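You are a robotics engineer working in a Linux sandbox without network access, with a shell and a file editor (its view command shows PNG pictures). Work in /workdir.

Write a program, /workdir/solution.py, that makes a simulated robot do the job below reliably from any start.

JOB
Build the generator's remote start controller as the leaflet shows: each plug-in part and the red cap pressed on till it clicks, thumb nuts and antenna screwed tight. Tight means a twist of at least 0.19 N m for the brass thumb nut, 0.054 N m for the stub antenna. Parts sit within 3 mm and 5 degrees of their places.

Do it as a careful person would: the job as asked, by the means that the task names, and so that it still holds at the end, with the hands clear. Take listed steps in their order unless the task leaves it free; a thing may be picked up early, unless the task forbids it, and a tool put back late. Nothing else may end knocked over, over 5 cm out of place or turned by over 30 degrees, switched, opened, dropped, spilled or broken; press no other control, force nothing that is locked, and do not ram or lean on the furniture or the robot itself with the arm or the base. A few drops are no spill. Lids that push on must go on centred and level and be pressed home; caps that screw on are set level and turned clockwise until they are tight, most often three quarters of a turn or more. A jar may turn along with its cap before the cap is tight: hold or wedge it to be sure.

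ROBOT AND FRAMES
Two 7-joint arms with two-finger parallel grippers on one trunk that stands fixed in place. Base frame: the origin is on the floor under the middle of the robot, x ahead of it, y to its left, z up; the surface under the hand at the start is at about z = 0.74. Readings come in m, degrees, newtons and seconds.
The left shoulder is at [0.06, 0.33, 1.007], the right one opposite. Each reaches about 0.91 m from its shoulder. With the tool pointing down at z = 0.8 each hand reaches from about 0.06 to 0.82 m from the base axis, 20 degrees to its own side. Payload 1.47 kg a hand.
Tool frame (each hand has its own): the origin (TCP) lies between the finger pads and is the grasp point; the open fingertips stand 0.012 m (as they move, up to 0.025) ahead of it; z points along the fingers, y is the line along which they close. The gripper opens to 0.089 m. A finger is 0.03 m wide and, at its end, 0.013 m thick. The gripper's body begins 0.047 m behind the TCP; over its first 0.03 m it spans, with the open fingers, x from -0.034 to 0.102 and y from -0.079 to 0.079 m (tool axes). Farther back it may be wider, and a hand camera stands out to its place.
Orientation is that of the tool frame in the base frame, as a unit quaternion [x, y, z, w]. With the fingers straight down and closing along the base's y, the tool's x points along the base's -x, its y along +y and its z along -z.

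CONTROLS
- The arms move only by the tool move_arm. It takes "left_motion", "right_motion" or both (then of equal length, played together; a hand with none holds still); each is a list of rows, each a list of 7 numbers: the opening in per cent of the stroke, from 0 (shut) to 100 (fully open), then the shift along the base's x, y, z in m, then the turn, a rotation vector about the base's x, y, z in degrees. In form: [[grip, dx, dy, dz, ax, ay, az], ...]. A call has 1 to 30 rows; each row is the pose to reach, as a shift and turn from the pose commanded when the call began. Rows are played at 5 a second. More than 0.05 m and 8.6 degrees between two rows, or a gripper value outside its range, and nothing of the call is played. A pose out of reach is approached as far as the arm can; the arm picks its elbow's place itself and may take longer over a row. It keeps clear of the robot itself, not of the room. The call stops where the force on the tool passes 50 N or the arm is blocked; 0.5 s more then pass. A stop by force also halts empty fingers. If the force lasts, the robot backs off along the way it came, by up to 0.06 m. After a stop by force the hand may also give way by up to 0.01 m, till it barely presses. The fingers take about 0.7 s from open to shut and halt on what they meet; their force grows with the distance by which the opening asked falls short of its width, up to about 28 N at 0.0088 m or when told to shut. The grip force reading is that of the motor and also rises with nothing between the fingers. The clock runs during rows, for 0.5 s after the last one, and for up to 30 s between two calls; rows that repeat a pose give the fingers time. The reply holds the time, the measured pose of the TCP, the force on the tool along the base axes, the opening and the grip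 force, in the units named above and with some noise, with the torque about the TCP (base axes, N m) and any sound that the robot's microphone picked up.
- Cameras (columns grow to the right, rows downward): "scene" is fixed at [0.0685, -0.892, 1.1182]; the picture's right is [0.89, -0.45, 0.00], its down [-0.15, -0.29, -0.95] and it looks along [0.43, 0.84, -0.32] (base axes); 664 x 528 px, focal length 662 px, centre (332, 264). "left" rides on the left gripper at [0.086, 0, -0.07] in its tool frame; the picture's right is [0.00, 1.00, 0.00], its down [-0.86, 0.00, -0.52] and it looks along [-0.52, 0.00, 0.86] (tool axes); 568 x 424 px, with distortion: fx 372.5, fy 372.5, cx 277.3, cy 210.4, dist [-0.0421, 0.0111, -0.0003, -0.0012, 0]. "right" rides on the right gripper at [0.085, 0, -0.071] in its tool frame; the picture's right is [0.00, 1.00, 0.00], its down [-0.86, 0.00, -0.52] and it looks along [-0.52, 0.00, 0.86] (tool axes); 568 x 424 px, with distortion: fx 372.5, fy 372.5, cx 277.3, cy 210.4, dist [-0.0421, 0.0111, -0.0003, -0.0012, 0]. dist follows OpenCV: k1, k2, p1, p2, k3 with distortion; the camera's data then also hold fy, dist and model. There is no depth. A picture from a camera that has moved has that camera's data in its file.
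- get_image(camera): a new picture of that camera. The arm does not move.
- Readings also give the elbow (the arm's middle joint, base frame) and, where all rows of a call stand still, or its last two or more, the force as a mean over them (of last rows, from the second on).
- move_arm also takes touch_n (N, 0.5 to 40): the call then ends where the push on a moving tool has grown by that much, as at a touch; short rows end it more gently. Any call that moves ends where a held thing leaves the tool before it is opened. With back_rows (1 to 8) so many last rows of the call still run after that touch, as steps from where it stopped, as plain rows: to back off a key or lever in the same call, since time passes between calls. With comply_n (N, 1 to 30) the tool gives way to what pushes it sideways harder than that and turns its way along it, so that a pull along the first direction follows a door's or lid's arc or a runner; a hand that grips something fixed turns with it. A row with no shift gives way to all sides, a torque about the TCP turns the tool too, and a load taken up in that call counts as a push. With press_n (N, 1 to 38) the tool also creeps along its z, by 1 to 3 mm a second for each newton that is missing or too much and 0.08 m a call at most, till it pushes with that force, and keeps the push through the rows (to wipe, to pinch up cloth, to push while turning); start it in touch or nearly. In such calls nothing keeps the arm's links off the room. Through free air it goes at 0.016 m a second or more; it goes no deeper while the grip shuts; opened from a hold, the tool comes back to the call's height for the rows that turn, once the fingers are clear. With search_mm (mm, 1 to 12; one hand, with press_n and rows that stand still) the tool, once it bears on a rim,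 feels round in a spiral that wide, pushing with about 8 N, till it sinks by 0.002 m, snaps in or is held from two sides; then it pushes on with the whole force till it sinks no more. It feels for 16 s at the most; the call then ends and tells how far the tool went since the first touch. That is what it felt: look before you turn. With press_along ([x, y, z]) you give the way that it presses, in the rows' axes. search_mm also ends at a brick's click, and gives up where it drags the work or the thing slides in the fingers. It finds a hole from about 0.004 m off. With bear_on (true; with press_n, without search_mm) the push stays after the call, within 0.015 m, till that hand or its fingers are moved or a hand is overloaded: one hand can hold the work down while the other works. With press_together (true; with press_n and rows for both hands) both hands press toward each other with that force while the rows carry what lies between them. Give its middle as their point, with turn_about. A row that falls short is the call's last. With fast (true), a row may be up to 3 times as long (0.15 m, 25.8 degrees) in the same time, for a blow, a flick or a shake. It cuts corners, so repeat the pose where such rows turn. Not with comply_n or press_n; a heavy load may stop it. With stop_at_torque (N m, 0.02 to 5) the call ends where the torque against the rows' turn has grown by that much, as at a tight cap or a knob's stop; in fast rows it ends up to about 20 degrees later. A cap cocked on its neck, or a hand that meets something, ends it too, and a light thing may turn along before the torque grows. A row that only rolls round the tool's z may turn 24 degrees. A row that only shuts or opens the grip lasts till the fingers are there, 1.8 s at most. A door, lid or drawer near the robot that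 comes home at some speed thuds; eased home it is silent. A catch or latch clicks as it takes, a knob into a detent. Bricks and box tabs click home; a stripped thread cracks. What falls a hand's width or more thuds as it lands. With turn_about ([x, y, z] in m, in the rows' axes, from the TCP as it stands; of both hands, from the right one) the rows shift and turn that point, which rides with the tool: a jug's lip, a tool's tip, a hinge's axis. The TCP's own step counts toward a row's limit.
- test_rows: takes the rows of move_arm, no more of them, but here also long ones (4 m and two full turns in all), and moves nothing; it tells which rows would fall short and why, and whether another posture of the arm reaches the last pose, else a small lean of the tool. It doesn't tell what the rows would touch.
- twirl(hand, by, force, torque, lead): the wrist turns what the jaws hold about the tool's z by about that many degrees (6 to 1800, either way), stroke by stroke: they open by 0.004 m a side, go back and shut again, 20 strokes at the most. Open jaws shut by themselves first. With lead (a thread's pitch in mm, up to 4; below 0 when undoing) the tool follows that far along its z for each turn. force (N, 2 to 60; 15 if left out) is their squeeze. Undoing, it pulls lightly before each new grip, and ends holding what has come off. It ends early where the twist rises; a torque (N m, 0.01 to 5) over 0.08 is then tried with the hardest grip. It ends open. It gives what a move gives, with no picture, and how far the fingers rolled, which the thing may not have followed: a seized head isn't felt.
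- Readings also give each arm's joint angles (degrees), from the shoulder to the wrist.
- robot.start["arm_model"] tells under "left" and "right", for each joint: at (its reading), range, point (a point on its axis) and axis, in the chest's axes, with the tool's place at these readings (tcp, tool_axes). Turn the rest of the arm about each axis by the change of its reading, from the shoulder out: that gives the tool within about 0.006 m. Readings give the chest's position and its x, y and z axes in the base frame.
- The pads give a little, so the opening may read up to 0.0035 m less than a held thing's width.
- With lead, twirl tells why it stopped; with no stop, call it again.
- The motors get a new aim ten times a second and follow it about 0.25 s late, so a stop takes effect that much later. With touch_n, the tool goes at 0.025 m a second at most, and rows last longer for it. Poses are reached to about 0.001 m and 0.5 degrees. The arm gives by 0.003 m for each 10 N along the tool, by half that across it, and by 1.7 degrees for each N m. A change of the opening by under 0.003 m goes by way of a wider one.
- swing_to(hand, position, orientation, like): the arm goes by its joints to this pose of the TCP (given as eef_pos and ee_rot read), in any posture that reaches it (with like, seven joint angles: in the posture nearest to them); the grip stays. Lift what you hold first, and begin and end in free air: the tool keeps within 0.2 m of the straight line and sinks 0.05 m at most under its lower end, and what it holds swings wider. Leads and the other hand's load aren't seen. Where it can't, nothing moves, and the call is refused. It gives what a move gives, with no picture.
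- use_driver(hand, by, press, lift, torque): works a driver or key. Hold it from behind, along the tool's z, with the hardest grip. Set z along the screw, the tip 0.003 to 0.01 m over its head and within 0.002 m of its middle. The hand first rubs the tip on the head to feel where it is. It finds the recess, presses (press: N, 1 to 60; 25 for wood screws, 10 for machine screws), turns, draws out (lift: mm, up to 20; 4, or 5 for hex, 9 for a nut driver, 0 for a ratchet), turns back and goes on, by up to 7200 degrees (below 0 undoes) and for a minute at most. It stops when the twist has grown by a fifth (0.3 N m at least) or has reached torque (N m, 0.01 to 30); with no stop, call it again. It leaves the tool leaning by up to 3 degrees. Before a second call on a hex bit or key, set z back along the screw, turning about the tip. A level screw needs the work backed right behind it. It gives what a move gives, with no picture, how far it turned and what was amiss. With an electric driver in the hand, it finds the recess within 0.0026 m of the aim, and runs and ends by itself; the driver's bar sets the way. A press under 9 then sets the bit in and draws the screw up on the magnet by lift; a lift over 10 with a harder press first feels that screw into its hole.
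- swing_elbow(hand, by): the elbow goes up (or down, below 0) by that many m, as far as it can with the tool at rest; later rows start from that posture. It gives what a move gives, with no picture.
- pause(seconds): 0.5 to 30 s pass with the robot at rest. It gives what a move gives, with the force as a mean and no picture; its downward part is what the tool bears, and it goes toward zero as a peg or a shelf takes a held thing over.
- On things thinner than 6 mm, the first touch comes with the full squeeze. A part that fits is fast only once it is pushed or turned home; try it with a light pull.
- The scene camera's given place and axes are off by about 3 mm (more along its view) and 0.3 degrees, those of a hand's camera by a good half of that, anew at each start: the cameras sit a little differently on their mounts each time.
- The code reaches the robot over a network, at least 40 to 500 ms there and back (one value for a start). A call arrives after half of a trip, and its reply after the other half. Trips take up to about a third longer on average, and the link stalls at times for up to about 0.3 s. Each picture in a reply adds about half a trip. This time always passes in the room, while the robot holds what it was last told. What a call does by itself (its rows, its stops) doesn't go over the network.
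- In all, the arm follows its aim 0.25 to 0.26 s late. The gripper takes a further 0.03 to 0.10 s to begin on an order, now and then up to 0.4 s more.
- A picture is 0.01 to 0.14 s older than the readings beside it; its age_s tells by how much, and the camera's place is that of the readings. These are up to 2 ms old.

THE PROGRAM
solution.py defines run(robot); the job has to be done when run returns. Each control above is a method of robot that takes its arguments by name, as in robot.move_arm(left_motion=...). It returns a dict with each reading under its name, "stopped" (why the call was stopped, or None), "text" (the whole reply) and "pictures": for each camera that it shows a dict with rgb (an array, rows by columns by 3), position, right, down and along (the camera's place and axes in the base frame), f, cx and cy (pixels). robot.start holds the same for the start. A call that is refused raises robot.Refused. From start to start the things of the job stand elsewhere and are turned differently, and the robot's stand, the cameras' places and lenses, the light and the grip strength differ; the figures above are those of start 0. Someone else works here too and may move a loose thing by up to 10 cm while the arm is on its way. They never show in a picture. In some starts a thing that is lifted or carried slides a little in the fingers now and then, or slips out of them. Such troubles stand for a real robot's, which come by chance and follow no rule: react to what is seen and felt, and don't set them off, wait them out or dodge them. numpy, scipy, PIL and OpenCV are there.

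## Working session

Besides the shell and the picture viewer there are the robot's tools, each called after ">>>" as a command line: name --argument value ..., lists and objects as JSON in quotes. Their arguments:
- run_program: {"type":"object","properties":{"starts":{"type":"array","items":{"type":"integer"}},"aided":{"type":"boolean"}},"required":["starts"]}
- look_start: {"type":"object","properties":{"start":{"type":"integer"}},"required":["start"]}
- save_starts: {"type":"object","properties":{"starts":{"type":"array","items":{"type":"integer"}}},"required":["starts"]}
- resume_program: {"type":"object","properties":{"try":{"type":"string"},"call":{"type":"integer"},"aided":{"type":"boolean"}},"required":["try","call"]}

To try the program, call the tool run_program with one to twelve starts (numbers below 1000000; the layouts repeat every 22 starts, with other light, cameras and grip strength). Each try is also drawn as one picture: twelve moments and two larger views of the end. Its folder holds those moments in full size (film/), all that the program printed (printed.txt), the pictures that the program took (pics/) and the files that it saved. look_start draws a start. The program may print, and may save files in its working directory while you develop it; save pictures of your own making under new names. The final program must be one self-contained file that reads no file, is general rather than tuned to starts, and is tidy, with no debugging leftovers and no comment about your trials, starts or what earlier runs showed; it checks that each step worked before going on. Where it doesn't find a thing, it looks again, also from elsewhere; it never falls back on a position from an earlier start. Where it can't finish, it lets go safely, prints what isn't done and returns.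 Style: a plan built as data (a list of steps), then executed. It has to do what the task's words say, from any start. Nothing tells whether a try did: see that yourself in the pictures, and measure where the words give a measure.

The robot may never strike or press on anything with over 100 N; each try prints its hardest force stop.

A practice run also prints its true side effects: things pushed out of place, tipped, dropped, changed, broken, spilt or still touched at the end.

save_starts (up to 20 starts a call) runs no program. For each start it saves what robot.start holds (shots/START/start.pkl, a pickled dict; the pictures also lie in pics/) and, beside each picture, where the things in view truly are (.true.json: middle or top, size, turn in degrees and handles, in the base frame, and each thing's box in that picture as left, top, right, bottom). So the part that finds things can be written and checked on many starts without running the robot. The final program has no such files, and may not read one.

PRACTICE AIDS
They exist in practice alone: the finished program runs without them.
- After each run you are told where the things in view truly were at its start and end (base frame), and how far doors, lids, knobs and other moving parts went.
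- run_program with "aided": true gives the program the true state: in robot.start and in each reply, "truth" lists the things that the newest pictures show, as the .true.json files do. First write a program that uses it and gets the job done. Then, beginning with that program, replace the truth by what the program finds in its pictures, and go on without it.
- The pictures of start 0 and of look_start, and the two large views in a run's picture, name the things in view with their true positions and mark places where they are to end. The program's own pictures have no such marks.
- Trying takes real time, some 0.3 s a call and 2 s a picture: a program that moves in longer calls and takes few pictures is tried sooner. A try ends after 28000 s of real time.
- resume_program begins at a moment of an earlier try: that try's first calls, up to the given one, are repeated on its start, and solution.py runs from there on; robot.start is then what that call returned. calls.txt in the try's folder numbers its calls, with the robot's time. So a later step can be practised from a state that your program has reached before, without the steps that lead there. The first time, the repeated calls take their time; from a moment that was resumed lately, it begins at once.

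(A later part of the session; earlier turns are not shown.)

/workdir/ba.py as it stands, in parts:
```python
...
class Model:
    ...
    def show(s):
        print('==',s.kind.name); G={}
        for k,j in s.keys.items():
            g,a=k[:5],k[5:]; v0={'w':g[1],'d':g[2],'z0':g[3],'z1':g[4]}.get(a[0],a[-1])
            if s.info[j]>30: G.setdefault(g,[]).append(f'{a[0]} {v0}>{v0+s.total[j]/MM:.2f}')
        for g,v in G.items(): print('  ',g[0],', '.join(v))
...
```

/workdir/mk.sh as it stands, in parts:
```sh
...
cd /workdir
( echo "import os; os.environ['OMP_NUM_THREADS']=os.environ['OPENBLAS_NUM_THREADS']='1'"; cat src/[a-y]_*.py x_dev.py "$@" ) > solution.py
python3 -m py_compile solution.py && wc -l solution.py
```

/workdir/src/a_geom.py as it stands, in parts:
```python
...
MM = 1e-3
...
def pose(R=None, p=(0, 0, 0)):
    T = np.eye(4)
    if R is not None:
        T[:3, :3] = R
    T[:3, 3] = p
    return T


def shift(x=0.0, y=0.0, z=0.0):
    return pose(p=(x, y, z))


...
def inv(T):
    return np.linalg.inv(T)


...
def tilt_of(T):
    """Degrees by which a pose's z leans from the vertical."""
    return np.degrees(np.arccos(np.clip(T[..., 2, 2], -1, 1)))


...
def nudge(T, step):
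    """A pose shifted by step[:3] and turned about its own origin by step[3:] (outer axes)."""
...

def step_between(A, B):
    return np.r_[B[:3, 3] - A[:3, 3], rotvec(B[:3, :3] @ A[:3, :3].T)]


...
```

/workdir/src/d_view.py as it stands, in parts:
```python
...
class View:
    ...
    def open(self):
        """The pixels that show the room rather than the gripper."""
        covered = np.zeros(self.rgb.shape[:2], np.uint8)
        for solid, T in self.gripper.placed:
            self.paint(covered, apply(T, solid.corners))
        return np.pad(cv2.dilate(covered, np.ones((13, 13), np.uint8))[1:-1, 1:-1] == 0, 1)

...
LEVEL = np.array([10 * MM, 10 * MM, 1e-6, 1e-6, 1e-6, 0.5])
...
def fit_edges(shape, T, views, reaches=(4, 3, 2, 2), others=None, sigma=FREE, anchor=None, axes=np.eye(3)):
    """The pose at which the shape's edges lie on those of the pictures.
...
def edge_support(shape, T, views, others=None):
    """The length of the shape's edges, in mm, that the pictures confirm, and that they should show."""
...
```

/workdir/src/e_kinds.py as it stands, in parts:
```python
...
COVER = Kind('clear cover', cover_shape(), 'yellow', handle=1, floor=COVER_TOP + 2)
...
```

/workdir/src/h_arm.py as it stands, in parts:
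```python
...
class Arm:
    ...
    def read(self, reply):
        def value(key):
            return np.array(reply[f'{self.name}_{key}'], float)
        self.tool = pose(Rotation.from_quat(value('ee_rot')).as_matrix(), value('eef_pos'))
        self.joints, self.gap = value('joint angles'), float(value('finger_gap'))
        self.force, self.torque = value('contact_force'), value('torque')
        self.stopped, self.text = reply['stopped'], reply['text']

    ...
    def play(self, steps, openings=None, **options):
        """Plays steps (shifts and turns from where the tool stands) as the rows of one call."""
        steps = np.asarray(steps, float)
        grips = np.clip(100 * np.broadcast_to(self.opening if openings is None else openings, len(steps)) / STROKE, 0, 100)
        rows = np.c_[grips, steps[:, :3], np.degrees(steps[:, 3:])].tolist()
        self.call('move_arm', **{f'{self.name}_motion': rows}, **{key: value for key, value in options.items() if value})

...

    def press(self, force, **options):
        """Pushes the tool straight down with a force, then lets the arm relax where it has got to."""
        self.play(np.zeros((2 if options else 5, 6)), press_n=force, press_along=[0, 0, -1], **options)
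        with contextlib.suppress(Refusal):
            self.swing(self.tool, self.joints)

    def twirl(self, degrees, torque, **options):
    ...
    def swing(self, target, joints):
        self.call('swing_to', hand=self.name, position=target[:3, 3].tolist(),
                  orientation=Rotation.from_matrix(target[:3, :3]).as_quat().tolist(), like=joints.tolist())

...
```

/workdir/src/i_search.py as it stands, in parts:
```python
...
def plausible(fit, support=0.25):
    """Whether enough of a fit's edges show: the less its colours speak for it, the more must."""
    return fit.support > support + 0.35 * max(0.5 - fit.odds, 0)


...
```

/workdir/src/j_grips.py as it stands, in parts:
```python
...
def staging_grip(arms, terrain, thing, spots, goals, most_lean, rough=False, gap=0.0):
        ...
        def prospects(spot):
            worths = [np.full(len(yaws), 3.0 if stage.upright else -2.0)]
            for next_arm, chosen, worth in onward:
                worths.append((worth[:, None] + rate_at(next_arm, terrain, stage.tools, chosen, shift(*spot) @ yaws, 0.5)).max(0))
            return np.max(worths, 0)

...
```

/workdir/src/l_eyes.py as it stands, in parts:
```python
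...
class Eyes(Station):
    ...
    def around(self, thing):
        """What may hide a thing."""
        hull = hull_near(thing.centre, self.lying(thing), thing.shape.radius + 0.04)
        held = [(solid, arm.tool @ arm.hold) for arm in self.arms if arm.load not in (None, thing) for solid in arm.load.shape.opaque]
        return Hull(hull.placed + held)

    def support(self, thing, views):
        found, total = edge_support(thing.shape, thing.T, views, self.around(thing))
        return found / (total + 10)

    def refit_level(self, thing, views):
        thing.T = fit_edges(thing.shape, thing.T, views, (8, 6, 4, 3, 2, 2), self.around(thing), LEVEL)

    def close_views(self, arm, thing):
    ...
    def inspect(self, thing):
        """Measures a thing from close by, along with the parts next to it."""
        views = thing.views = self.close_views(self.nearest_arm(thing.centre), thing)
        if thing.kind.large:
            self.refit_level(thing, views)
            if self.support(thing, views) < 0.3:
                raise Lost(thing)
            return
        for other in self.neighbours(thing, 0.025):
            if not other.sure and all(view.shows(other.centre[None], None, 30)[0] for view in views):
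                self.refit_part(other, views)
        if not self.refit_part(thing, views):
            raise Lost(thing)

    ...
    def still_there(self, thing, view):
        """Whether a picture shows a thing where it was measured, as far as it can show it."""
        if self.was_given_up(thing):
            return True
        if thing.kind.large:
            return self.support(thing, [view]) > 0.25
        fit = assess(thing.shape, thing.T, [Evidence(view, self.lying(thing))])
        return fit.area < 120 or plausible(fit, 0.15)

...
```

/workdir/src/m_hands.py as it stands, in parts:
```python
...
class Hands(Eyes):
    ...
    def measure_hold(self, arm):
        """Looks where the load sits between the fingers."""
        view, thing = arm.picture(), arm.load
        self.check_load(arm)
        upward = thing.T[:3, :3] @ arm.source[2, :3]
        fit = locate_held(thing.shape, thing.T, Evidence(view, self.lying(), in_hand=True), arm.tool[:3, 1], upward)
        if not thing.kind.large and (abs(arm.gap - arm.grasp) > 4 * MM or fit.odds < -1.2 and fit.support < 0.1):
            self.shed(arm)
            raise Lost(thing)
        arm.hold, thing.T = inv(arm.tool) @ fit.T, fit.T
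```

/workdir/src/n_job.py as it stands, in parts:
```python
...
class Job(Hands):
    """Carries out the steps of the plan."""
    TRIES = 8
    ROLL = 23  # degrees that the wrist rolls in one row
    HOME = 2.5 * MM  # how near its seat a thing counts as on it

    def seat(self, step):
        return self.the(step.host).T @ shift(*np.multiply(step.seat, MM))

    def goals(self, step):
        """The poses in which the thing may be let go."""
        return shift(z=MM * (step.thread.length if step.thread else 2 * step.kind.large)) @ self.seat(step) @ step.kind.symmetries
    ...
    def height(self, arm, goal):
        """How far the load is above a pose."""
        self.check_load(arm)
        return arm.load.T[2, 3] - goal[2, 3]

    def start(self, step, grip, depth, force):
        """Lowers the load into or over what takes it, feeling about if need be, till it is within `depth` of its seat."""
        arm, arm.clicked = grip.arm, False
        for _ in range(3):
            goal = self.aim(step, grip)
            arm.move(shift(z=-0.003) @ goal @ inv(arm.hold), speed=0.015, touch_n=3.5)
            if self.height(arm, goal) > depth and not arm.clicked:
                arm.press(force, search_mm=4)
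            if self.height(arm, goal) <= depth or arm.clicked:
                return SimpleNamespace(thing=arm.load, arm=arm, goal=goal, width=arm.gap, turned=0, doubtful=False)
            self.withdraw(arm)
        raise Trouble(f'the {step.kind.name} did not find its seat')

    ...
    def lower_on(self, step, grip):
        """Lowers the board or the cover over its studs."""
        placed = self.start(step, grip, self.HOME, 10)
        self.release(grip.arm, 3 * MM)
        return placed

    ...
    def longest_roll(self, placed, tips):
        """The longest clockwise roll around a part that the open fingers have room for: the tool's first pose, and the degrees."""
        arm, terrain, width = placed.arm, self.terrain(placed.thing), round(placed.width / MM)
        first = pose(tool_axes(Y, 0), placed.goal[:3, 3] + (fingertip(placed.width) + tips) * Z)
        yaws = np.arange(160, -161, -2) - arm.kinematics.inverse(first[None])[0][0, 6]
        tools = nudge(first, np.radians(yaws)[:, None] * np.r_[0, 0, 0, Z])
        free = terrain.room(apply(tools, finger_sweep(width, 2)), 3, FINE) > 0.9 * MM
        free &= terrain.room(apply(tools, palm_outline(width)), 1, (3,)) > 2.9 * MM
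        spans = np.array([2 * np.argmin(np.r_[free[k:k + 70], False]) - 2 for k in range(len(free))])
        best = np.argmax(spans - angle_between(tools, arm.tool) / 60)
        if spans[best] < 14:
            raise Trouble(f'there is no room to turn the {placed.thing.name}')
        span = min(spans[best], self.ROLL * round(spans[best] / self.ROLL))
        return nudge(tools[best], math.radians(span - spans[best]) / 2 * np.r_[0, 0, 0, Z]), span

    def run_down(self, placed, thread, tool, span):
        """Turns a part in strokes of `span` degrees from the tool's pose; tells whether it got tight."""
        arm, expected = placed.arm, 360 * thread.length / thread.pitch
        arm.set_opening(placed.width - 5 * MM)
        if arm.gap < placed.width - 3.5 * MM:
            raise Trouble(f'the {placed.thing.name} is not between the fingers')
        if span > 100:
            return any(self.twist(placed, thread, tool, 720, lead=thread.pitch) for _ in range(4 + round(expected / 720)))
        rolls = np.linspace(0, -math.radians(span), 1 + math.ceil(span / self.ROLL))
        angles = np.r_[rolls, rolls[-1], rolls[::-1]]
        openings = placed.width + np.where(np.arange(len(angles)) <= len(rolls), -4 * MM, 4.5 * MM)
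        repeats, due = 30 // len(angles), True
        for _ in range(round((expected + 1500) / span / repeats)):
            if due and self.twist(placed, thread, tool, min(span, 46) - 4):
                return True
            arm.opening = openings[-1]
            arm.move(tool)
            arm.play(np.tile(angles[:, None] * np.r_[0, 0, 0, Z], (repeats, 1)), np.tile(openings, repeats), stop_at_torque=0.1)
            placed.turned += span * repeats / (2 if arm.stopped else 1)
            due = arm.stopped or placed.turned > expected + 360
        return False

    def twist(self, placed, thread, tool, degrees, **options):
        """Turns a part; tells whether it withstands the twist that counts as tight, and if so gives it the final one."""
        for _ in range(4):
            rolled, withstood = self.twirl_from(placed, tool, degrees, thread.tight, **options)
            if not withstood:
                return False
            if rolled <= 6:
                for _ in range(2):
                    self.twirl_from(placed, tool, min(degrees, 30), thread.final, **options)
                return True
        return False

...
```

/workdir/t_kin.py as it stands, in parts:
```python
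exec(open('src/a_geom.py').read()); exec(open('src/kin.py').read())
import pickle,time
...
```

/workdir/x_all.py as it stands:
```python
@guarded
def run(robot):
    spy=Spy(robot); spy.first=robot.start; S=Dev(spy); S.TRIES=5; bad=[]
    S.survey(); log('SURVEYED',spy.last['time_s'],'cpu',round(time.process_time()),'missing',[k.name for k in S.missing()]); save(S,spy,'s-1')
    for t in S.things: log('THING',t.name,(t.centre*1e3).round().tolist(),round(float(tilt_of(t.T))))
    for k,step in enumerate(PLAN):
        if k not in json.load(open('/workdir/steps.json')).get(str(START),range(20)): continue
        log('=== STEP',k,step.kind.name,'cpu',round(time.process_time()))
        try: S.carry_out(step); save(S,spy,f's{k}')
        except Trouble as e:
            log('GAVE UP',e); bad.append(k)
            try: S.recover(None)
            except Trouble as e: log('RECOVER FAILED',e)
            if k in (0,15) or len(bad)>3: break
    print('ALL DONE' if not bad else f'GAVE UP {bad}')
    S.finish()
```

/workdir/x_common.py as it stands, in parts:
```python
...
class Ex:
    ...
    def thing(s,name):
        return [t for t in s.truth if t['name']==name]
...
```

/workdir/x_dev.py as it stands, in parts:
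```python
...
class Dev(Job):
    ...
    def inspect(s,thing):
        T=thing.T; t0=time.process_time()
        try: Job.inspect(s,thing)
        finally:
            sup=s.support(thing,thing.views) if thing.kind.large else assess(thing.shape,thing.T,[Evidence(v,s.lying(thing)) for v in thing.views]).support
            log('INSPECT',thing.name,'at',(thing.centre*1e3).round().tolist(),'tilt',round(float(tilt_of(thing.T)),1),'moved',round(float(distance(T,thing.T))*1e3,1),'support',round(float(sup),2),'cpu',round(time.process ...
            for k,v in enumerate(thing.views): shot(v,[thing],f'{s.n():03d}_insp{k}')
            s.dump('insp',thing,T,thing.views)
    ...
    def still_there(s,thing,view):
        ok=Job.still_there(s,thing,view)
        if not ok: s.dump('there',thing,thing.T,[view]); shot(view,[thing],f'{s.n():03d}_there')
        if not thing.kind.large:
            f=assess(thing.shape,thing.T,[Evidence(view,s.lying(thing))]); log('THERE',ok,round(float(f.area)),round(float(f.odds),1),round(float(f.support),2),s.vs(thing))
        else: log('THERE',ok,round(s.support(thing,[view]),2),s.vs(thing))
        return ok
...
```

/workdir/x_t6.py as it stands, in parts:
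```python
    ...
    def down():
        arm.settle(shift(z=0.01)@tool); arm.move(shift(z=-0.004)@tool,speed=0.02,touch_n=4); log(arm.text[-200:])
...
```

```bash
cd /workdir; python3 - <<'EOF'
def sub(f,a,b,n=1):
    s=open(f).read(); assert s.count(a)>=1,(f,a); open(f,'w').write(s.replace(a,b) if n==0 else s.replace(a,b,n))
sub('src/j_grips.py',"3.0 if stage.upright else -2.0","3.0 if stage.upright and tilt_of(thing.T) > 20 else -2.0")
sub('src/l_eyes.py',"return fit.area < 120 or plausible(fit, 0.15)","return fit.area < 120 or fit.odds > 2.5 or plausible(fit, 0.15)")
sub('src/l_eyes.py','''        thing.T = fit_edges(thing.shape, thing.T, views, (8, 6, 4, 3, 2, 2), self.around(thing), LEVEL)
''','''        """Measures the board or the cover afresh; tells what share of its edges the pictures show."""
        others = self.around(thing)
        poses = [fit_edges(thing.shape, shift(*3.5 * MM * offset) @ thing.T, views, (8, 6, 4, 3, 2, 2), others, LEVEL)
                 for offset in (0 * X, X, -X, Y, -Y)]
        supports = [self.support(thing, T, views) for T in poses]
        thing.T = poses[np.argmax(supports)]
        return max(supports)
''')
sub('src/l_eyes.py','''    def support(self, thing, views):
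        found, total = edge_support(thing.shape, thing.T, views, self.around(thing))''','''    def support(self, thing, T, views):
        """The share of a thing's edges that the pictures show at a pose."""
        found, total = edge_support(thing.shape, T, views, self.around(thing))''')
sub('src/l_eyes.py','''            self.refit_level(thing, views)
            if self.support(thing, views) < 0.3:
''','''            if self.refit_level(thing, views) < 0.3:
''')
sub('src/l_eyes.py',"self.support(thing, [view])","self.support(thing, thing.T, [view])")
sub('x_dev.py',"s.support(thing,thing.views)","s.support(thing,thing.T,thing.views)")
sub('x_dev.py',"s.support(thing,[view])","s.support(thing,thing.T,[view])")
sub('src/m_hands.py','''        arm.hold, thing.T = inv(arm.tool) @ fit.T, fit.T
''','''        # The cover's clear walls tell no more than how far it has slid down.
        thing.T = shift(z=fit.T[2, 3] - thing.T[2, 3]) @ thing.T if thing.kind is COVER else fit.T
        arm.hold = inv(arm.tool) @ thing.T
''')
f='src/n_job.py'
sub(f,"min(span, 46) - 4)","min(span, 42))")
sub(f,"min(degrees, 30)","min(degrees, 36)")
sub(f,'''                arm.press(force, search_mm=4)
''','''                arm.feel_in(force)
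            if step.kind.large and self.height(arm, goal) > depth:
                arm.wiggle_in(force)
''')
sub(f,"placed = self.start(step, grip, self.HOME, 10)","placed = self.start(step, grip, 4.5 * MM, 10)")
sub(f,"    TRIES = 8\n","    TRIES = 10\n")
f='src/h_arm.py'
sub(f,'''    def press(self, force, **options):
        """Pushes the tool straight down with a force, then lets the arm relax where it has got to."""
        self.play(np.zeros((2 if options else 5, 6)), press_n=force, press_along=[0, 0, -1], **options)
        with contextlib.suppress(Refusal):
            self.swing(self.tool, self.joints)
''','''    def press(self, force, yaws=(0,) * 5, **options):
        """Pushes the tool straight down with a force while it turns by some angles, then lets the arm relax where it has got to."""
        self.play(spins(yaws), press_n=force, press_along=[0, 0, -1], **options)
        with contextlib.suppress(Refusal):
            self.swing(self.tool, self.joints)
''')
sub('src/n_job.py','arm.feel_in(force)','arm.press(force, (0, 0), search_mm=4)')
sub('src/n_job.py','arm.wiggle_in(force)','arm.press(force, 1.5 * np.sin(np.linspace(0, 2 * math.pi, 20)))')
sub('src/a_geom.py','def step_between(','''def spins(degrees):
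    """Steps that only turn about the vertical."""
    return np.radians(degrees)[..., None] * np.r_[0, 0, 0, Z]


def step_between(''')
sub('src/n_job.py',"nudge(first, np.radians(yaws)[:, None] * np.r_[0, 0, 0, Z])","nudge(first, spins(yaws))")
sub('src/n_job.py',"math.radians(span - spans[best]) / 2 * np.r_[0, 0, 0, Z])","spins((span - spans[best]) / 2))")
sub('src/n_job.py',"rolls = np.linspace(0, -math.radians(span), ","rolls = np.linspace(0, -span, ")
sub('src/n_job.py',"np.tile(angles[:, None] * np.r_[0, 0, 0, Z], (repeats, 1))","spins(np.tile(angles, repeats))")
EOF
sed -i 's/S.TRIES=5/S.TRIES=7/' x_all.py; python3 -c "
import numpy as np
print(np.radians(3)[...,None]*np.ones(6))"; echo '{}' > steps.json; ./mk.sh x_all.py
```

```text
[0.05235988 0.05235988 0.05235988 0.05235988 0.05235988 0.05235988]
2542 solution.py
```

>>> run_program --starts '[146,147,148,149,150,151]' --aided true

```text
start 146: the program ran to its end; ended at 5260 s after 2316 calls; force stops 0; side effects: sc nut3 on the floor; picture: runs/027_start146/film.png
truly, at the start (base frame, m): circuit board middle [0.512, 0.32, 0.755], turned -93.0 degrees; clear cover middle [0.767, -0.06, 0.785], turned -87.0 degrees; cube relay middle [0.634, -0.551, 0.751], turned -100.0 degrees; cube relay middle [0.709, -0.302, 0.751], turned -77.0 degrees; cube relay middle [0.552, -0.552, 0.76], turned -103.0 degrees; cube relay middle [0.548, -0.246, 0.751], turned -85.0 degrees; yellow blade fuse middle [0.425, -0.221, 0.744], turned -82.0 degrees; green blade fuse middle [0.492, -0.55, 0.744], turned -152.0 degrees; red blade fuse middle [0.624, -0.242, 0.744], turned -12.0 degrees; blue blade fuse middle [0.428, -0.366, 0.744], turned 97.0 degrees; green terminal block middle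 [0.805, -0.265, 0.753], turned -111.0 degrees; orange terminal block middle [0.687, -0.262, 0.753], turned 154.0 degrees; blue wireless module middle [0.765, -0.322, 0.75], turned 106.0 degrees; red timer module middle [0.725, -0.376, 0.75], turned -52.0 degrees; stub antenna middle [0.764, 0.339, 0.8], turned -97.0 degrees; red mushroom cap middle [0.519, -0.007, 0.77], turned -113.0 degrees
truly, at the end (base frame, m): circuit board middle [0.545, -0.05, 0.783], turned -90.0 degrees; clear cover middle [0.546, -0.051, 0.803], turned -90.0 degrees; cube relay middle [0.591, -0.071, 0.798], turned 90.0 degrees; cube relay middle [0.592, 0.016, 0.798], turned -90.0 degrees; cube relay middle [0.59, -0.116, 0.798], turned 90.0 degrees; cube relay middle [0.591, -0.028, 0.798], turned -91.0 degrees; yellow blade fuse middle [0.546, 0.008, 0.79], turned -90.0 degrees; green blade fuse middle [0.546, -0.017, 0.791], turned 90.0 degrees; red blade fuse middle [0.545, -0.083, 0.79], turned 90.0 degrees; blue blade fuse middle [0.545, -0.108, 0.791], turned 90.0 degrees; green terminal block middle [0.498, 0.017, 0.79], turned -90.0 degrees; orange terminal block middle [0.497, -0.025, 0.79], turned -89.0 degrees; blue wireless module middle [0.497, -0.07, 0.788], turned -90.0 degrees; red timer module middle [0.497, -0.115, 0.788], turned -90.0 degrees; stub antenna middle [0.596, -0.131, 0.874], turned 175.0 degrees; red mushroom cap middle [0.501, 0.024, 0.845], turned 100.0 degrees
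circuit board: the brass thumb nut is not where it was
red blade fuse: the fingers did not close on the red blade fuse as they should
cube relay: the cube relay is not where it was
brass thumb nut: the left arm did not get where it was sent
brass thumb nut: the brass thumb nut is not where it was
brass thumb nut: the brass thumb nut is not where it was
brass thumb nut: no brass thumb nut was found
brass thumb nut: the brass thumb nut is not where it was
brass thumb nut: the brass thumb nut is not where it was
brass thumb nut: the brass thumb nut is not where it was
brass thumb nut: the brass thumb nut is not where it was
brass thumb nut: the brass thumb nut is not where it was
red mushroom cap: the red mushroom cap could not be laid so as to be gripped
red mushroom cap: the red mushroom cap could not be laid so as to be gripped
stub antenna: there is no clear way
stub antenna: there is no clear way
stub antenna: there is no clear way
stub antenna: there is no clear way
GAVE UP [17]

start 147: the program ran to its end; ended at 6325 s after 2576 calls; force stops 0; side effects: none; picture: runs/027_start147/film.png
truly, at the start (base frame, m): circuit board middle [0.521, 0.291, 0.755], turned -79.0 degrees; clear cover middle [0.772, -0.085, 0.785], turned -91.0 degrees; cube relay middle [0.688, -0.465, 0.76], turned -138.0 degrees; cube relay middle [0.593, -0.513, 0.76], turned 156.0 degrees; cube relay middle [0.717, -0.29, 0.751], turned -61.0 degrees; cube relay middle [0.426, -0.338, 0.76], turned 101.0 degrees; yellow blade fuse middle [0.781, -0.387, 0.744], turned -97.0 degrees; green blade fuse middle [0.77, -0.301, 0.744], turned -111.0 degrees; red blade fuse middle [0.7, -0.404, 0.744], turned 48.0 degrees; blue blade fuse middle [0.421, -0.152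, 0.744], turned 48.0 degrees; green terminal block middle [0.529, -0.244, 0.753], turned 49.0 degrees; orange terminal block middle [0.657, -0.547, 0.753], turned 5.0 degrees; blue wireless module middle [0.428, -0.226, 0.75], turned -60.0 degrees; red timer module middle [0.46, -0.507, 0.75], turned 68.0 degrees; stub antenna middle [0.786, 0.302, 0.8], turned -72.0 degrees; red mushroom cap middle [0.777, 0.386, 0.752], turned -28.0 degrees
truly, at the end (base frame, m): circuit board middle [0.546, -0.05, 0.783], turned -90.0 degrees; clear cover middle [0.546, -0.049, 0.803], turned -90.0 degrees; cube relay middle [0.592, -0.028, 0.798], turned 90.0 degrees; cube relay middle [0.592, -0.071, 0.798], turned 90.0 degrees; cube relay middle [0.592, -0.116, 0.798], turned 90.0 degrees; cube relay middle [0.592, 0.016, 0.798], turned -90.0 degrees; yellow blade fuse middle [0.546, 0.008, 0.79], turned -90.0 degrees; green blade fuse middle [0.546, -0.017, 0.79], turned 90.0 degrees; red blade fuse middle [0.546, -0.083, 0.79], turned 90.0 degrees; blue blade fuse middle [0.48, 0.32, 0.744], turned -80.0 degrees; green terminal block middle [0.498, 0.016, 0.79], turned -90.0 degrees; orange terminal block middle [0.498, -0.026, 0.79], turned -90.0 degrees; blue wireless module middle [0.498, -0.071, 0.789], turned -91.0 degrees; red timer module middle [0.498, -0.116, 0.789], turned -90.0 degrees; stub antenna middle [0.596, -0.129, 0.874], turned 94.0 degrees; red mushroom cap middle [0.501, 0.026, 0.845], turned 67.0 degrees
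brass thumb nut: the brass thumb nut did not get tight on its seat
brass thumb nut: the brass thumb nut did not get tight on its seat
yellow blade fuse: the right arm did not get where it was sent
yellow blade fuse: the yellow blade fuse is not where it was
blue blade fuse: the blue blade fuse could not be laid so as to be gripped
blue blade fuse: the blue blade fuse could not be laid so as to be gripped
blue blade fuse: the blue blade fuse could not be laid so as to be gripped
blue blade fuse: the blue blade fuse could not be laid so as to be gripped
blue blade fuse: the blue blade fuse could not be laid so as to be gripped
blue blade fuse: the blue blade fuse could not be laid so as to be gripped
blue blade fuse: the blue blade fuse could not be laid so as to be gripped
blue wireless module: the blue wireless module is not where it was
GAVE UP [6]

start 148: the program ran to its end; ended at 5130 s after 1754 calls; force stops 0; side effects: none; picture: runs/027_start148/film.png
truly, at the start (base frame, m): circuit board middle [0.485, 0.441, 0.755], turned 95.0 degrees; clear cover middle [0.722, 0.039, 0.785], turned -93.0 degrees; cube relay middle [0.369, -0.294, 0.76], turned 33.0 degrees; cube relay middle [0.399, -0.439, 0.751], turned 156.0 degrees; cube relay middle [0.645, -0.181, 0.76], turned 118.0 degrees; cube relay middle [0.735, -0.224, 0.76], turned -154.0 degrees; yellow blade fuse middle [0.64, -0.347, 0.744], turned -63.0 degrees; green blade fuse middle [0.372, 0.018, 0.744], turned -41.0 degrees; red blade fuse middle [0.384, -0.226, 0.744], turned 0.0 degrees; blue blade fuse middle [0.762, -0.296, 0.744], turned -135.0 degrees; green terminal block middle [0.491, -0.146, 0.747], turned -173.0 degrees; orange terminal block middle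 [0.505, -0.448, 0.753], turned -40.0 degrees; blue wireless module middle [0.703, -0.326, 0.75], turned 170.0 degrees; red timer module middle [0.399, -0.152, 0.751], turned -167.0 degrees; stub antenna middle [0.694, 0.465, 0.8], turned -68.0 degrees; red mushroom cap middle [0.646, 0.499, 0.77], turned 132.0 degrees
truly, at the end (base frame, m): circuit board middle [0.495, 0.05, 0.783], turned -90.0 degrees; clear cover middle [0.495, 0.049, 0.803], turned -90.0 degrees; cube relay middle [0.54, 0.028, 0.798], turned -90.0 degrees; cube relay middle [0.541, -0.016, 0.798], turned 90.0 degrees; cube relay middle [0.542, 0.116, 0.798], turned 90.0 degrees; cube relay middle [0.541, 0.072, 0.798], turned 90.0 degrees; yellow blade fuse middle [0.496, 0.108, 0.79], turned 90.0 degrees; green blade fuse middle [0.496, 0.083, 0.791], turned 90.0 degrees; red blade fuse middle [0.495, 0.017, 0.79], turned -90.0 degrees; blue blade fuse middle [0.495, -0.008, 0.79], turned -90.0 degrees; green terminal block middle [0.448, 0.116, 0.79], turned -91.0 degrees; orange terminal block middle [0.447, 0.074, 0.79], turned -90.0 degrees; blue wireless module middle [0.447, 0.029, 0.789], turned -90.0 degrees; red timer module middle [0.447, -0.016, 0.788], turned -91.0 degrees; stub antenna middle [0.545, -0.031, 0.874], turned -96.0 degrees; red mushroom cap middle [0.449, 0.124, 0.845], turned 90.0 degrees
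circuit board: the circuit board is not where it was
circuit board: the circuit board is not where it was
brass thumb nut: the fingers met something on their way down to the brass thumb nut
yellow blade fuse: the fingers did not close on the yellow blade fuse as they should
yellow blade fuse: the fingers did not close on the yellow blade fuse as they should
yellow blade fuse: the fingers did not close on the yellow blade fuse as they should
red blade fuse: the left arm did not get where it was sent
blue blade fuse: the right arm did not get where it was sent
blue blade fuse: the blue blade fuse is not where it was
red timer module: the left arm did not get where it was sent
red timer module: the red timer module is not where it was
red timer module: the left arm did not get where it was sent
red timer module: the red timer module is not where it was
red timer module: the red timer module could not be laid so as to be gripped
red timer module: the red timer module could not be laid so as to be gripped
ALL DONE

start 149: the program ran to its end; ended at 1154 s after 334 calls; force stops 3, the hardest at 50 N; side effects: none; picture: runs/027_start149/film.png
truly, at the start (base frame, m): circuit board middle [0.312, 0.278, 0.755], turned -170.0 degrees; clear cover middle [0.565, 0.0, 0.785], turned -90.0 degrees; cube relay middle [0.31, -0.502, 0.76], turned 14.0 degrees; cube relay middle [0.342, -0.203, 0.76], turned -89.0 degrees; cube relay middle [0.587, -0.187, 0.76], turned 99.0 degrees; cube relay middle [0.242, -0.481, 0.76], turned 105.0 degrees; yellow blade fuse middle [0.225, -0.318, 0.744], turned 83.0 degrees; green blade fuse middle [0.416, -0.484, 0.744], turned -116.0 degrees; red blade fuse middle [0.573, -0.413, 0.744], turned 115.0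 degrees; blue blade fuse middle [0.518, -0.286, 0.744], turned 39.0 degrees; green terminal block middle [0.504, -0.44, 0.753], turned 76.0 degrees; orange terminal block middle [0.224, -0.206, 0.753], turned 18.0 degrees; blue wireless module middle [0.584, -0.278, 0.75], turned 61.0 degrees; red timer module middle [0.273, -0.161, 0.762], turned 111.0 degrees; stub antenna middle [0.532, 0.369, 0.8], turned -89.0 degrees; red mushroom cap middle [0.498, 0.154, 0.752], turned 117.0 degrees
truly, at the end (base frame, m): circuit board middle [0.346, -0.001, 0.783], turned -90.0 degrees; clear cover middle [0.565, 0.0, 0.785], turned -90.0 degrees; cube relay middle [0.31, -0.502, 0.76], turned 14.0 degrees; cube relay middle [0.342, -0.203, 0.76], turned -89.0 degrees; cube relay middle [0.587, -0.187, 0.76], turned 99.0 degrees; cube relay middle [0.242, -0.481, 0.76], turned 105.0 degrees; yellow blade fuse middle [0.225, -0.318, 0.744], turned 83.0 degrees; green blade fuse middle [0.416, -0.484, 0.744], turned -116.0 degrees; red blade fuse middle [0.573, -0.413, 0.744], turned 115.0 degrees; blue blade fuse middle [0.518, -0.286, 0.744], turned 39.0 degrees; green terminal block middle [0.504, -0.44, 0.753], turned 76.0 degrees; orange terminal block middle [0.224, -0.206, 0.753], turned 18.0 degrees; blue wireless module middle [0.584, -0.278, 0.75], turned 61.0 degrees; red timer module middle [0.273, -0.161, 0.762], turned 111.0 degrees; stub antenna middle [0.532, 0.369, 0.8], turned -89.0 degrees; red mushroom cap middle [0.498, 0.154, 0.752], turned 117.0 degrees
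~~~~~~~~~~~~^^^^^^^
  File "solution.py", line 2475, in inspect
    sup=s.support(thing,thing.T,thing.views) if thing.kind.large else assess(thing.shape,thing.T,[Evidence(v,s.lying(thing)) for v in thing.views]).support
                                                                      ~~~~~~^^^^^^^^^^^^^^^^^^^^^^^^^^^^^^^^^^^^^^^^^^^^^^^^^^^^^^^^^^^^^^^^^^^^^^^
  File "solution.py", line 1192, in assess
    odds, area = sum(e.colours(shape, T[None]) for e in evidence)[:, 0]
                 ~~~~~~~~~~~~~~~~~~~~~~~~~~~~~~~~~~~~~~~~~~~~~~~~^^^^^^
TypeError: 'int' object is not subscriptable

start 150: the program ran to its end; ended at 4907 s after 1664 calls; force stops 0; side effects: none; picture: runs/027_start150/film.png
truly, at the start (base frame, m): circuit board middle [0.511, 0.297, 0.755], turned -92.0 degrees; clear cover middle [0.773, -0.048, 0.785], turned -93.0 degrees; cube relay middle [0.674, -0.537, 0.76], turned -167.0 degrees; cube relay middle [0.627, -0.193, 0.772], turned -49.0 degrees; cube relay middle [0.707, -0.39, 0.76], turned 131.0 degrees; cube relay middle [0.56, -0.245, 0.758], turned 90.0 degrees; yellow blade fuse middle [0.766, -0.268, 0.744], turned 97.0 degrees; green blade fuse middle [0.58, -0.555, 0.744], turned 22.0 degrees; red blade fuse middle [0.833, -0.408, 0.744], turned 165.0 degrees; blue blade fuse middle [0.836, -0.318, 0.744], turned -155.0 degrees; green terminal block middle [0.673, -0.248, 0.753], turned -84.0 degrees; orange terminal block middle [0.515, -0.198, 0.765], turned 5.0 degrees; blue wireless module middle [0.737, -0.304, 0.75], turned 169.0 degrees; red timer module middle [0.52, -0.534, 0.75], turned 146.0 degrees; stub antenna middle [0.703, 0.366, 0.8], turned -91.0 degrees; red mushroom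 cap middle [0.478, -0.007, 0.77], turned -44.0 degrees
truly, at the end (base frame, m): circuit board middle [0.546, -0.049, 0.783], turned -90.0 degrees; clear cover middle [0.544, -0.051, 0.803], turned -90.0 degrees; cube relay middle [0.592, -0.07, 0.798], turned -90.0 degrees; cube relay middle [0.592, 0.017, 0.798], turned -90.0 degrees; cube relay middle [0.592, -0.026, 0.798], turned 90.0 degrees; cube relay middle [0.592, -0.115, 0.798], turned -90.0 degrees; yellow blade fuse middle [0.546, 0.009, 0.79], turned 90.0 degrees; green blade fuse middle [0.546, -0.016, 0.79], turned 90.0 degrees; red blade fuse middle [0.546, -0.082, 0.791], turned 90.0 degrees; blue blade fuse middle [0.546, -0.107, 0.79], turned 90.0 degrees; green terminal block middle [0.498, 0.017, 0.79], turned -90.0 degrees; orange terminal block middle [0.498, -0.025, 0.79], turned -90.0 degrees; blue wireless module middle [0.498, -0.07, 0.788], turned -90.0 degrees; red timer module middle [0.498, -0.115, 0.788], turned -90.0 degrees; stub antenna middle [0.594, -0.131, 0.874], turned -6.0 degrees; red mushroom cap middle [0.499, 0.024, 0.845], turned -70.0 degrees
red mushroom cap: the red mushroom cap could not be laid so as to be gripped
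red mushroom cap: the red mushroom cap could not be laid so as to be gripped
red mushroom cap: the red mushroom cap could not be laid so as to be gripped
ALL DONE

start 151: the program ran to its end; ended at 2998 s after 1257 calls; force stops 0; side effects: sc fuse1 on the floor; picture: runs/027_start151/film.png
truly, at the start (base frame, m): circuit board middle [0.511, 0.363, 0.755], turned -77.0 degrees; clear cover middle [0.773, -0.003, 0.785], turned -90.0 degrees; cube relay middle [0.53, -0.192, 0.758], turned -180.0 degrees; cube relay middle [0.773, -0.201, 0.76], turned -157.0 degrees; cube relay middle [0.703, -0.288, 0.76], turned -102.0 degrees; cube relay middle [0.683, -0.479, 0.76], turned -28.0 degrees; yellow blade fuse middle [0.715, -0.187, 0.744], turned -51.0 degrees; green blade fuse middle [0.418, -0.13, 0.744], turned -81.0 degrees; red blade fuse middle [0.436, -0.209, 0.744], turned 158.0 degrees; blue blade fuse middle [0.407, 0.034, 0.744], turned -10.0 degrees; green terminal block middle [0.567, -0.47, 0.747], turned -27.0 degrees; orange terminal block middle [0.562, -0.502, 0.753], turned -177.0 degrees; blue wireless module middle [0.474, -0.154, 0.762], turned -28.0 degrees; red timer module middle [0.427, -0.454, 0.75], turned -57.0 degrees; stub antenna middle [0.715, 0.391, 0.8], turned -81.0 degrees; red mushroom cap middle [0.816, 0.405, 0.752], turned 24.0 degrees
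truly, at the end (base frame, m): circuit board middle [0.545, -0.001, 0.783], turned -90.0 degrees; clear cover middle [0.546, -0.001, 0.803], turned -90.0 degrees; cube relay middle [0.592, -0.066, 0.798], turned 90.0 degrees; cube relay middle [0.591, 0.065, 0.798], turned -90.0 degrees; cube relay middle [0.591, 0.021, 0.798], turned 90.0 degrees; cube relay middle [0.592, -0.022, 0.798], turned 90.0 degrees; yellow blade fuse middle [0.545, 0.057, 0.79], turned -90.0 degrees; green blade fuse middle [0.218, -0.187, 0.004], turned -160.0 degrees; red blade fuse middle [0.546, -0.034, 0.791], turned 90.0 degrees; blue blade fuse middle [0.546, -0.059, 0.79], turned 90.0 degrees; green terminal block middle [0.497, 0.065, 0.79], turned -90.0 degrees; orange terminal block middle [0.497, 0.023, 0.79], turned -90.0 degrees; blue wireless module middle [0.497, -0.022, 0.788], turned -90.0 degrees; red timer module middle [0.497, -0.067, 0.788], turned -90.0 degrees; stub antenna middle [0.596, -0.081, 0.874], turned -99.0 degrees; red mushroom cap middle [0.501, 0.074, 0.845], turned -103.0 degrees
green blade fuse: the green blade fuse is not where it was
green blade fuse: the fingers did not close on the green blade fuse as they should
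green blade fuse: the fingers did not close on the green blade fuse as they should
green blade fuse: the fingers did not close on the green blade fuse as they should
green blade fuse: the left arm did not get where it was sent
green blade fuse: the green blade fuse is not where it was
green blade fuse: no green blade fuse was found
orange terminal block: the orange terminal block is not where it was
GAVE UP [4]
```

```bash
cd /workdir; ls; wc -l src/*.py; cat mk.sh; cat st.sh; cat lg.sh; ls runs | tail -20
```

```text
__pycache__
ba.py
cal.pkl
colours.pkl
crop.py
crops.py
dat.py
dev.py
dims0.pkl
dims1.pkl
fake.py
fix.pkl
fix2.pkl
fix3.pkl
hold_rows.pkl
hold_rows0.pkl
hold_rows1.pkl
insp.py
insp_res.pkl
lg.sh
mem.txt
mk.sh
mont.py
old
om.py
parts.pkl
pics
runs
shots
solution.py
src
st.sh
start0
states
steps.json
t1.py
t10.py
t11.py
t12.py
t13.py
t14.py
t15.py
t16.py
t17.py
t18.py
t19.py
t2.py
t20.py
t21.py
t22.py
t23.py
t24.out
t24.py
t25.py
t26.py
t3.py
t4.py
t5.py
t6.py
t7.py
t8.py
t9.py
t_kin.py
v
x_all.py
x_cal.py
x_common.py
x_data.py
x_dev.py
x_geo.py
x_geo2.py
x_survey.py
x_survey2.py
x_t1.py
x_t2.py
x_t3.py
x_t4.py
x_t5.py
x_t6.py
x_t7.py
   111 src/a_geom.py
   199 src/b_shape.py
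   154 src/c_models.py
   209 src/d_view.py
    65 src/e_kinds.py
    76 src/f_terrain.py
    65 src/g_kin.py
   138 src/h_arm.py
   362 src/i_search.py
   220 src/j_grips.py
    98 src/k_station.py
   203 src/l_eyes.py
   144 src/m_hands.py
   322 src/n_job.py
  2366 total
#!/bin/bash
cd /workdir
( echo "import os; os.environ['OMP_NUM_THREADS']=os.environ['OPENBLAS_NUM_THREADS']='1'"; cat src/[a-y]_*.py x_dev.py "$@" ) > solution.py
python3 -m py_compile solution.py && wc -l solution.py
#!/bin/bash
# st.sh RUN STEP [width]: short log of a step
awk -v k=$2 '/^=== STEP/{on=($3==k)} on' runs/$1/log.txt | grep -vE "^[0-9]+ pic" | sed -E "s/'stop_at_torque'/sat/; s/; the commanded pose is now the measured one//; s/'press_along': \[0, 0, -1\], //; s/move_ /mv /; s/'//g; s/, / /g; s/stopped in row ([0-9]+) \((left|right) hand\)/STOP\1/; s/the (left|right) tool went since the first touch/went/; s/it sank and bears again or is held from two sides/sank/; s/-?0\.0 /0 /g; s/the torque grew by the amount asked/TORQ/; s/fingers rolled/rolled/; s/stopped: the twist at the wrist rose to the torque asked for/ROSE/; s/brass thumb //" | cut -c1-${3:-170}
#!/bin/bash
# lg.sh RUN FROM TO : short log lines
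awk -v a=$2 -v b=$3 '$1 ~ /^[0-9]+$/ {n=$1} n>=a && n<=b' runs/$1/log.txt | grep -vE "^[0-9]+ pic" | sed -E "s/'stop_at_torque'/sat/; s/; the commanded pose is now the measured one//; s/'press_along': \[0, 0, -1\], //; s/move_ /mv /; s/'//g; s/, / /g; s/stopped in row ([0-9]+) \((left|right) hand\)/STOP\1/; s/the (left|right) tool went since the first touch/went/; s/it sank and bears again or is held from two sides/sank/; s/-?0\.0 /0 /g" | cut -c1-${4:-215}
021_start137
022_start138
022_start139
022_start140
022_start141
022_start142
022_start2211
023_start0
024_start0
025_start140
025_start143
025_start144
025_start145
026_start140
027_start146
027_start147
027_start148
027_start149
027_start150
027_start151
```

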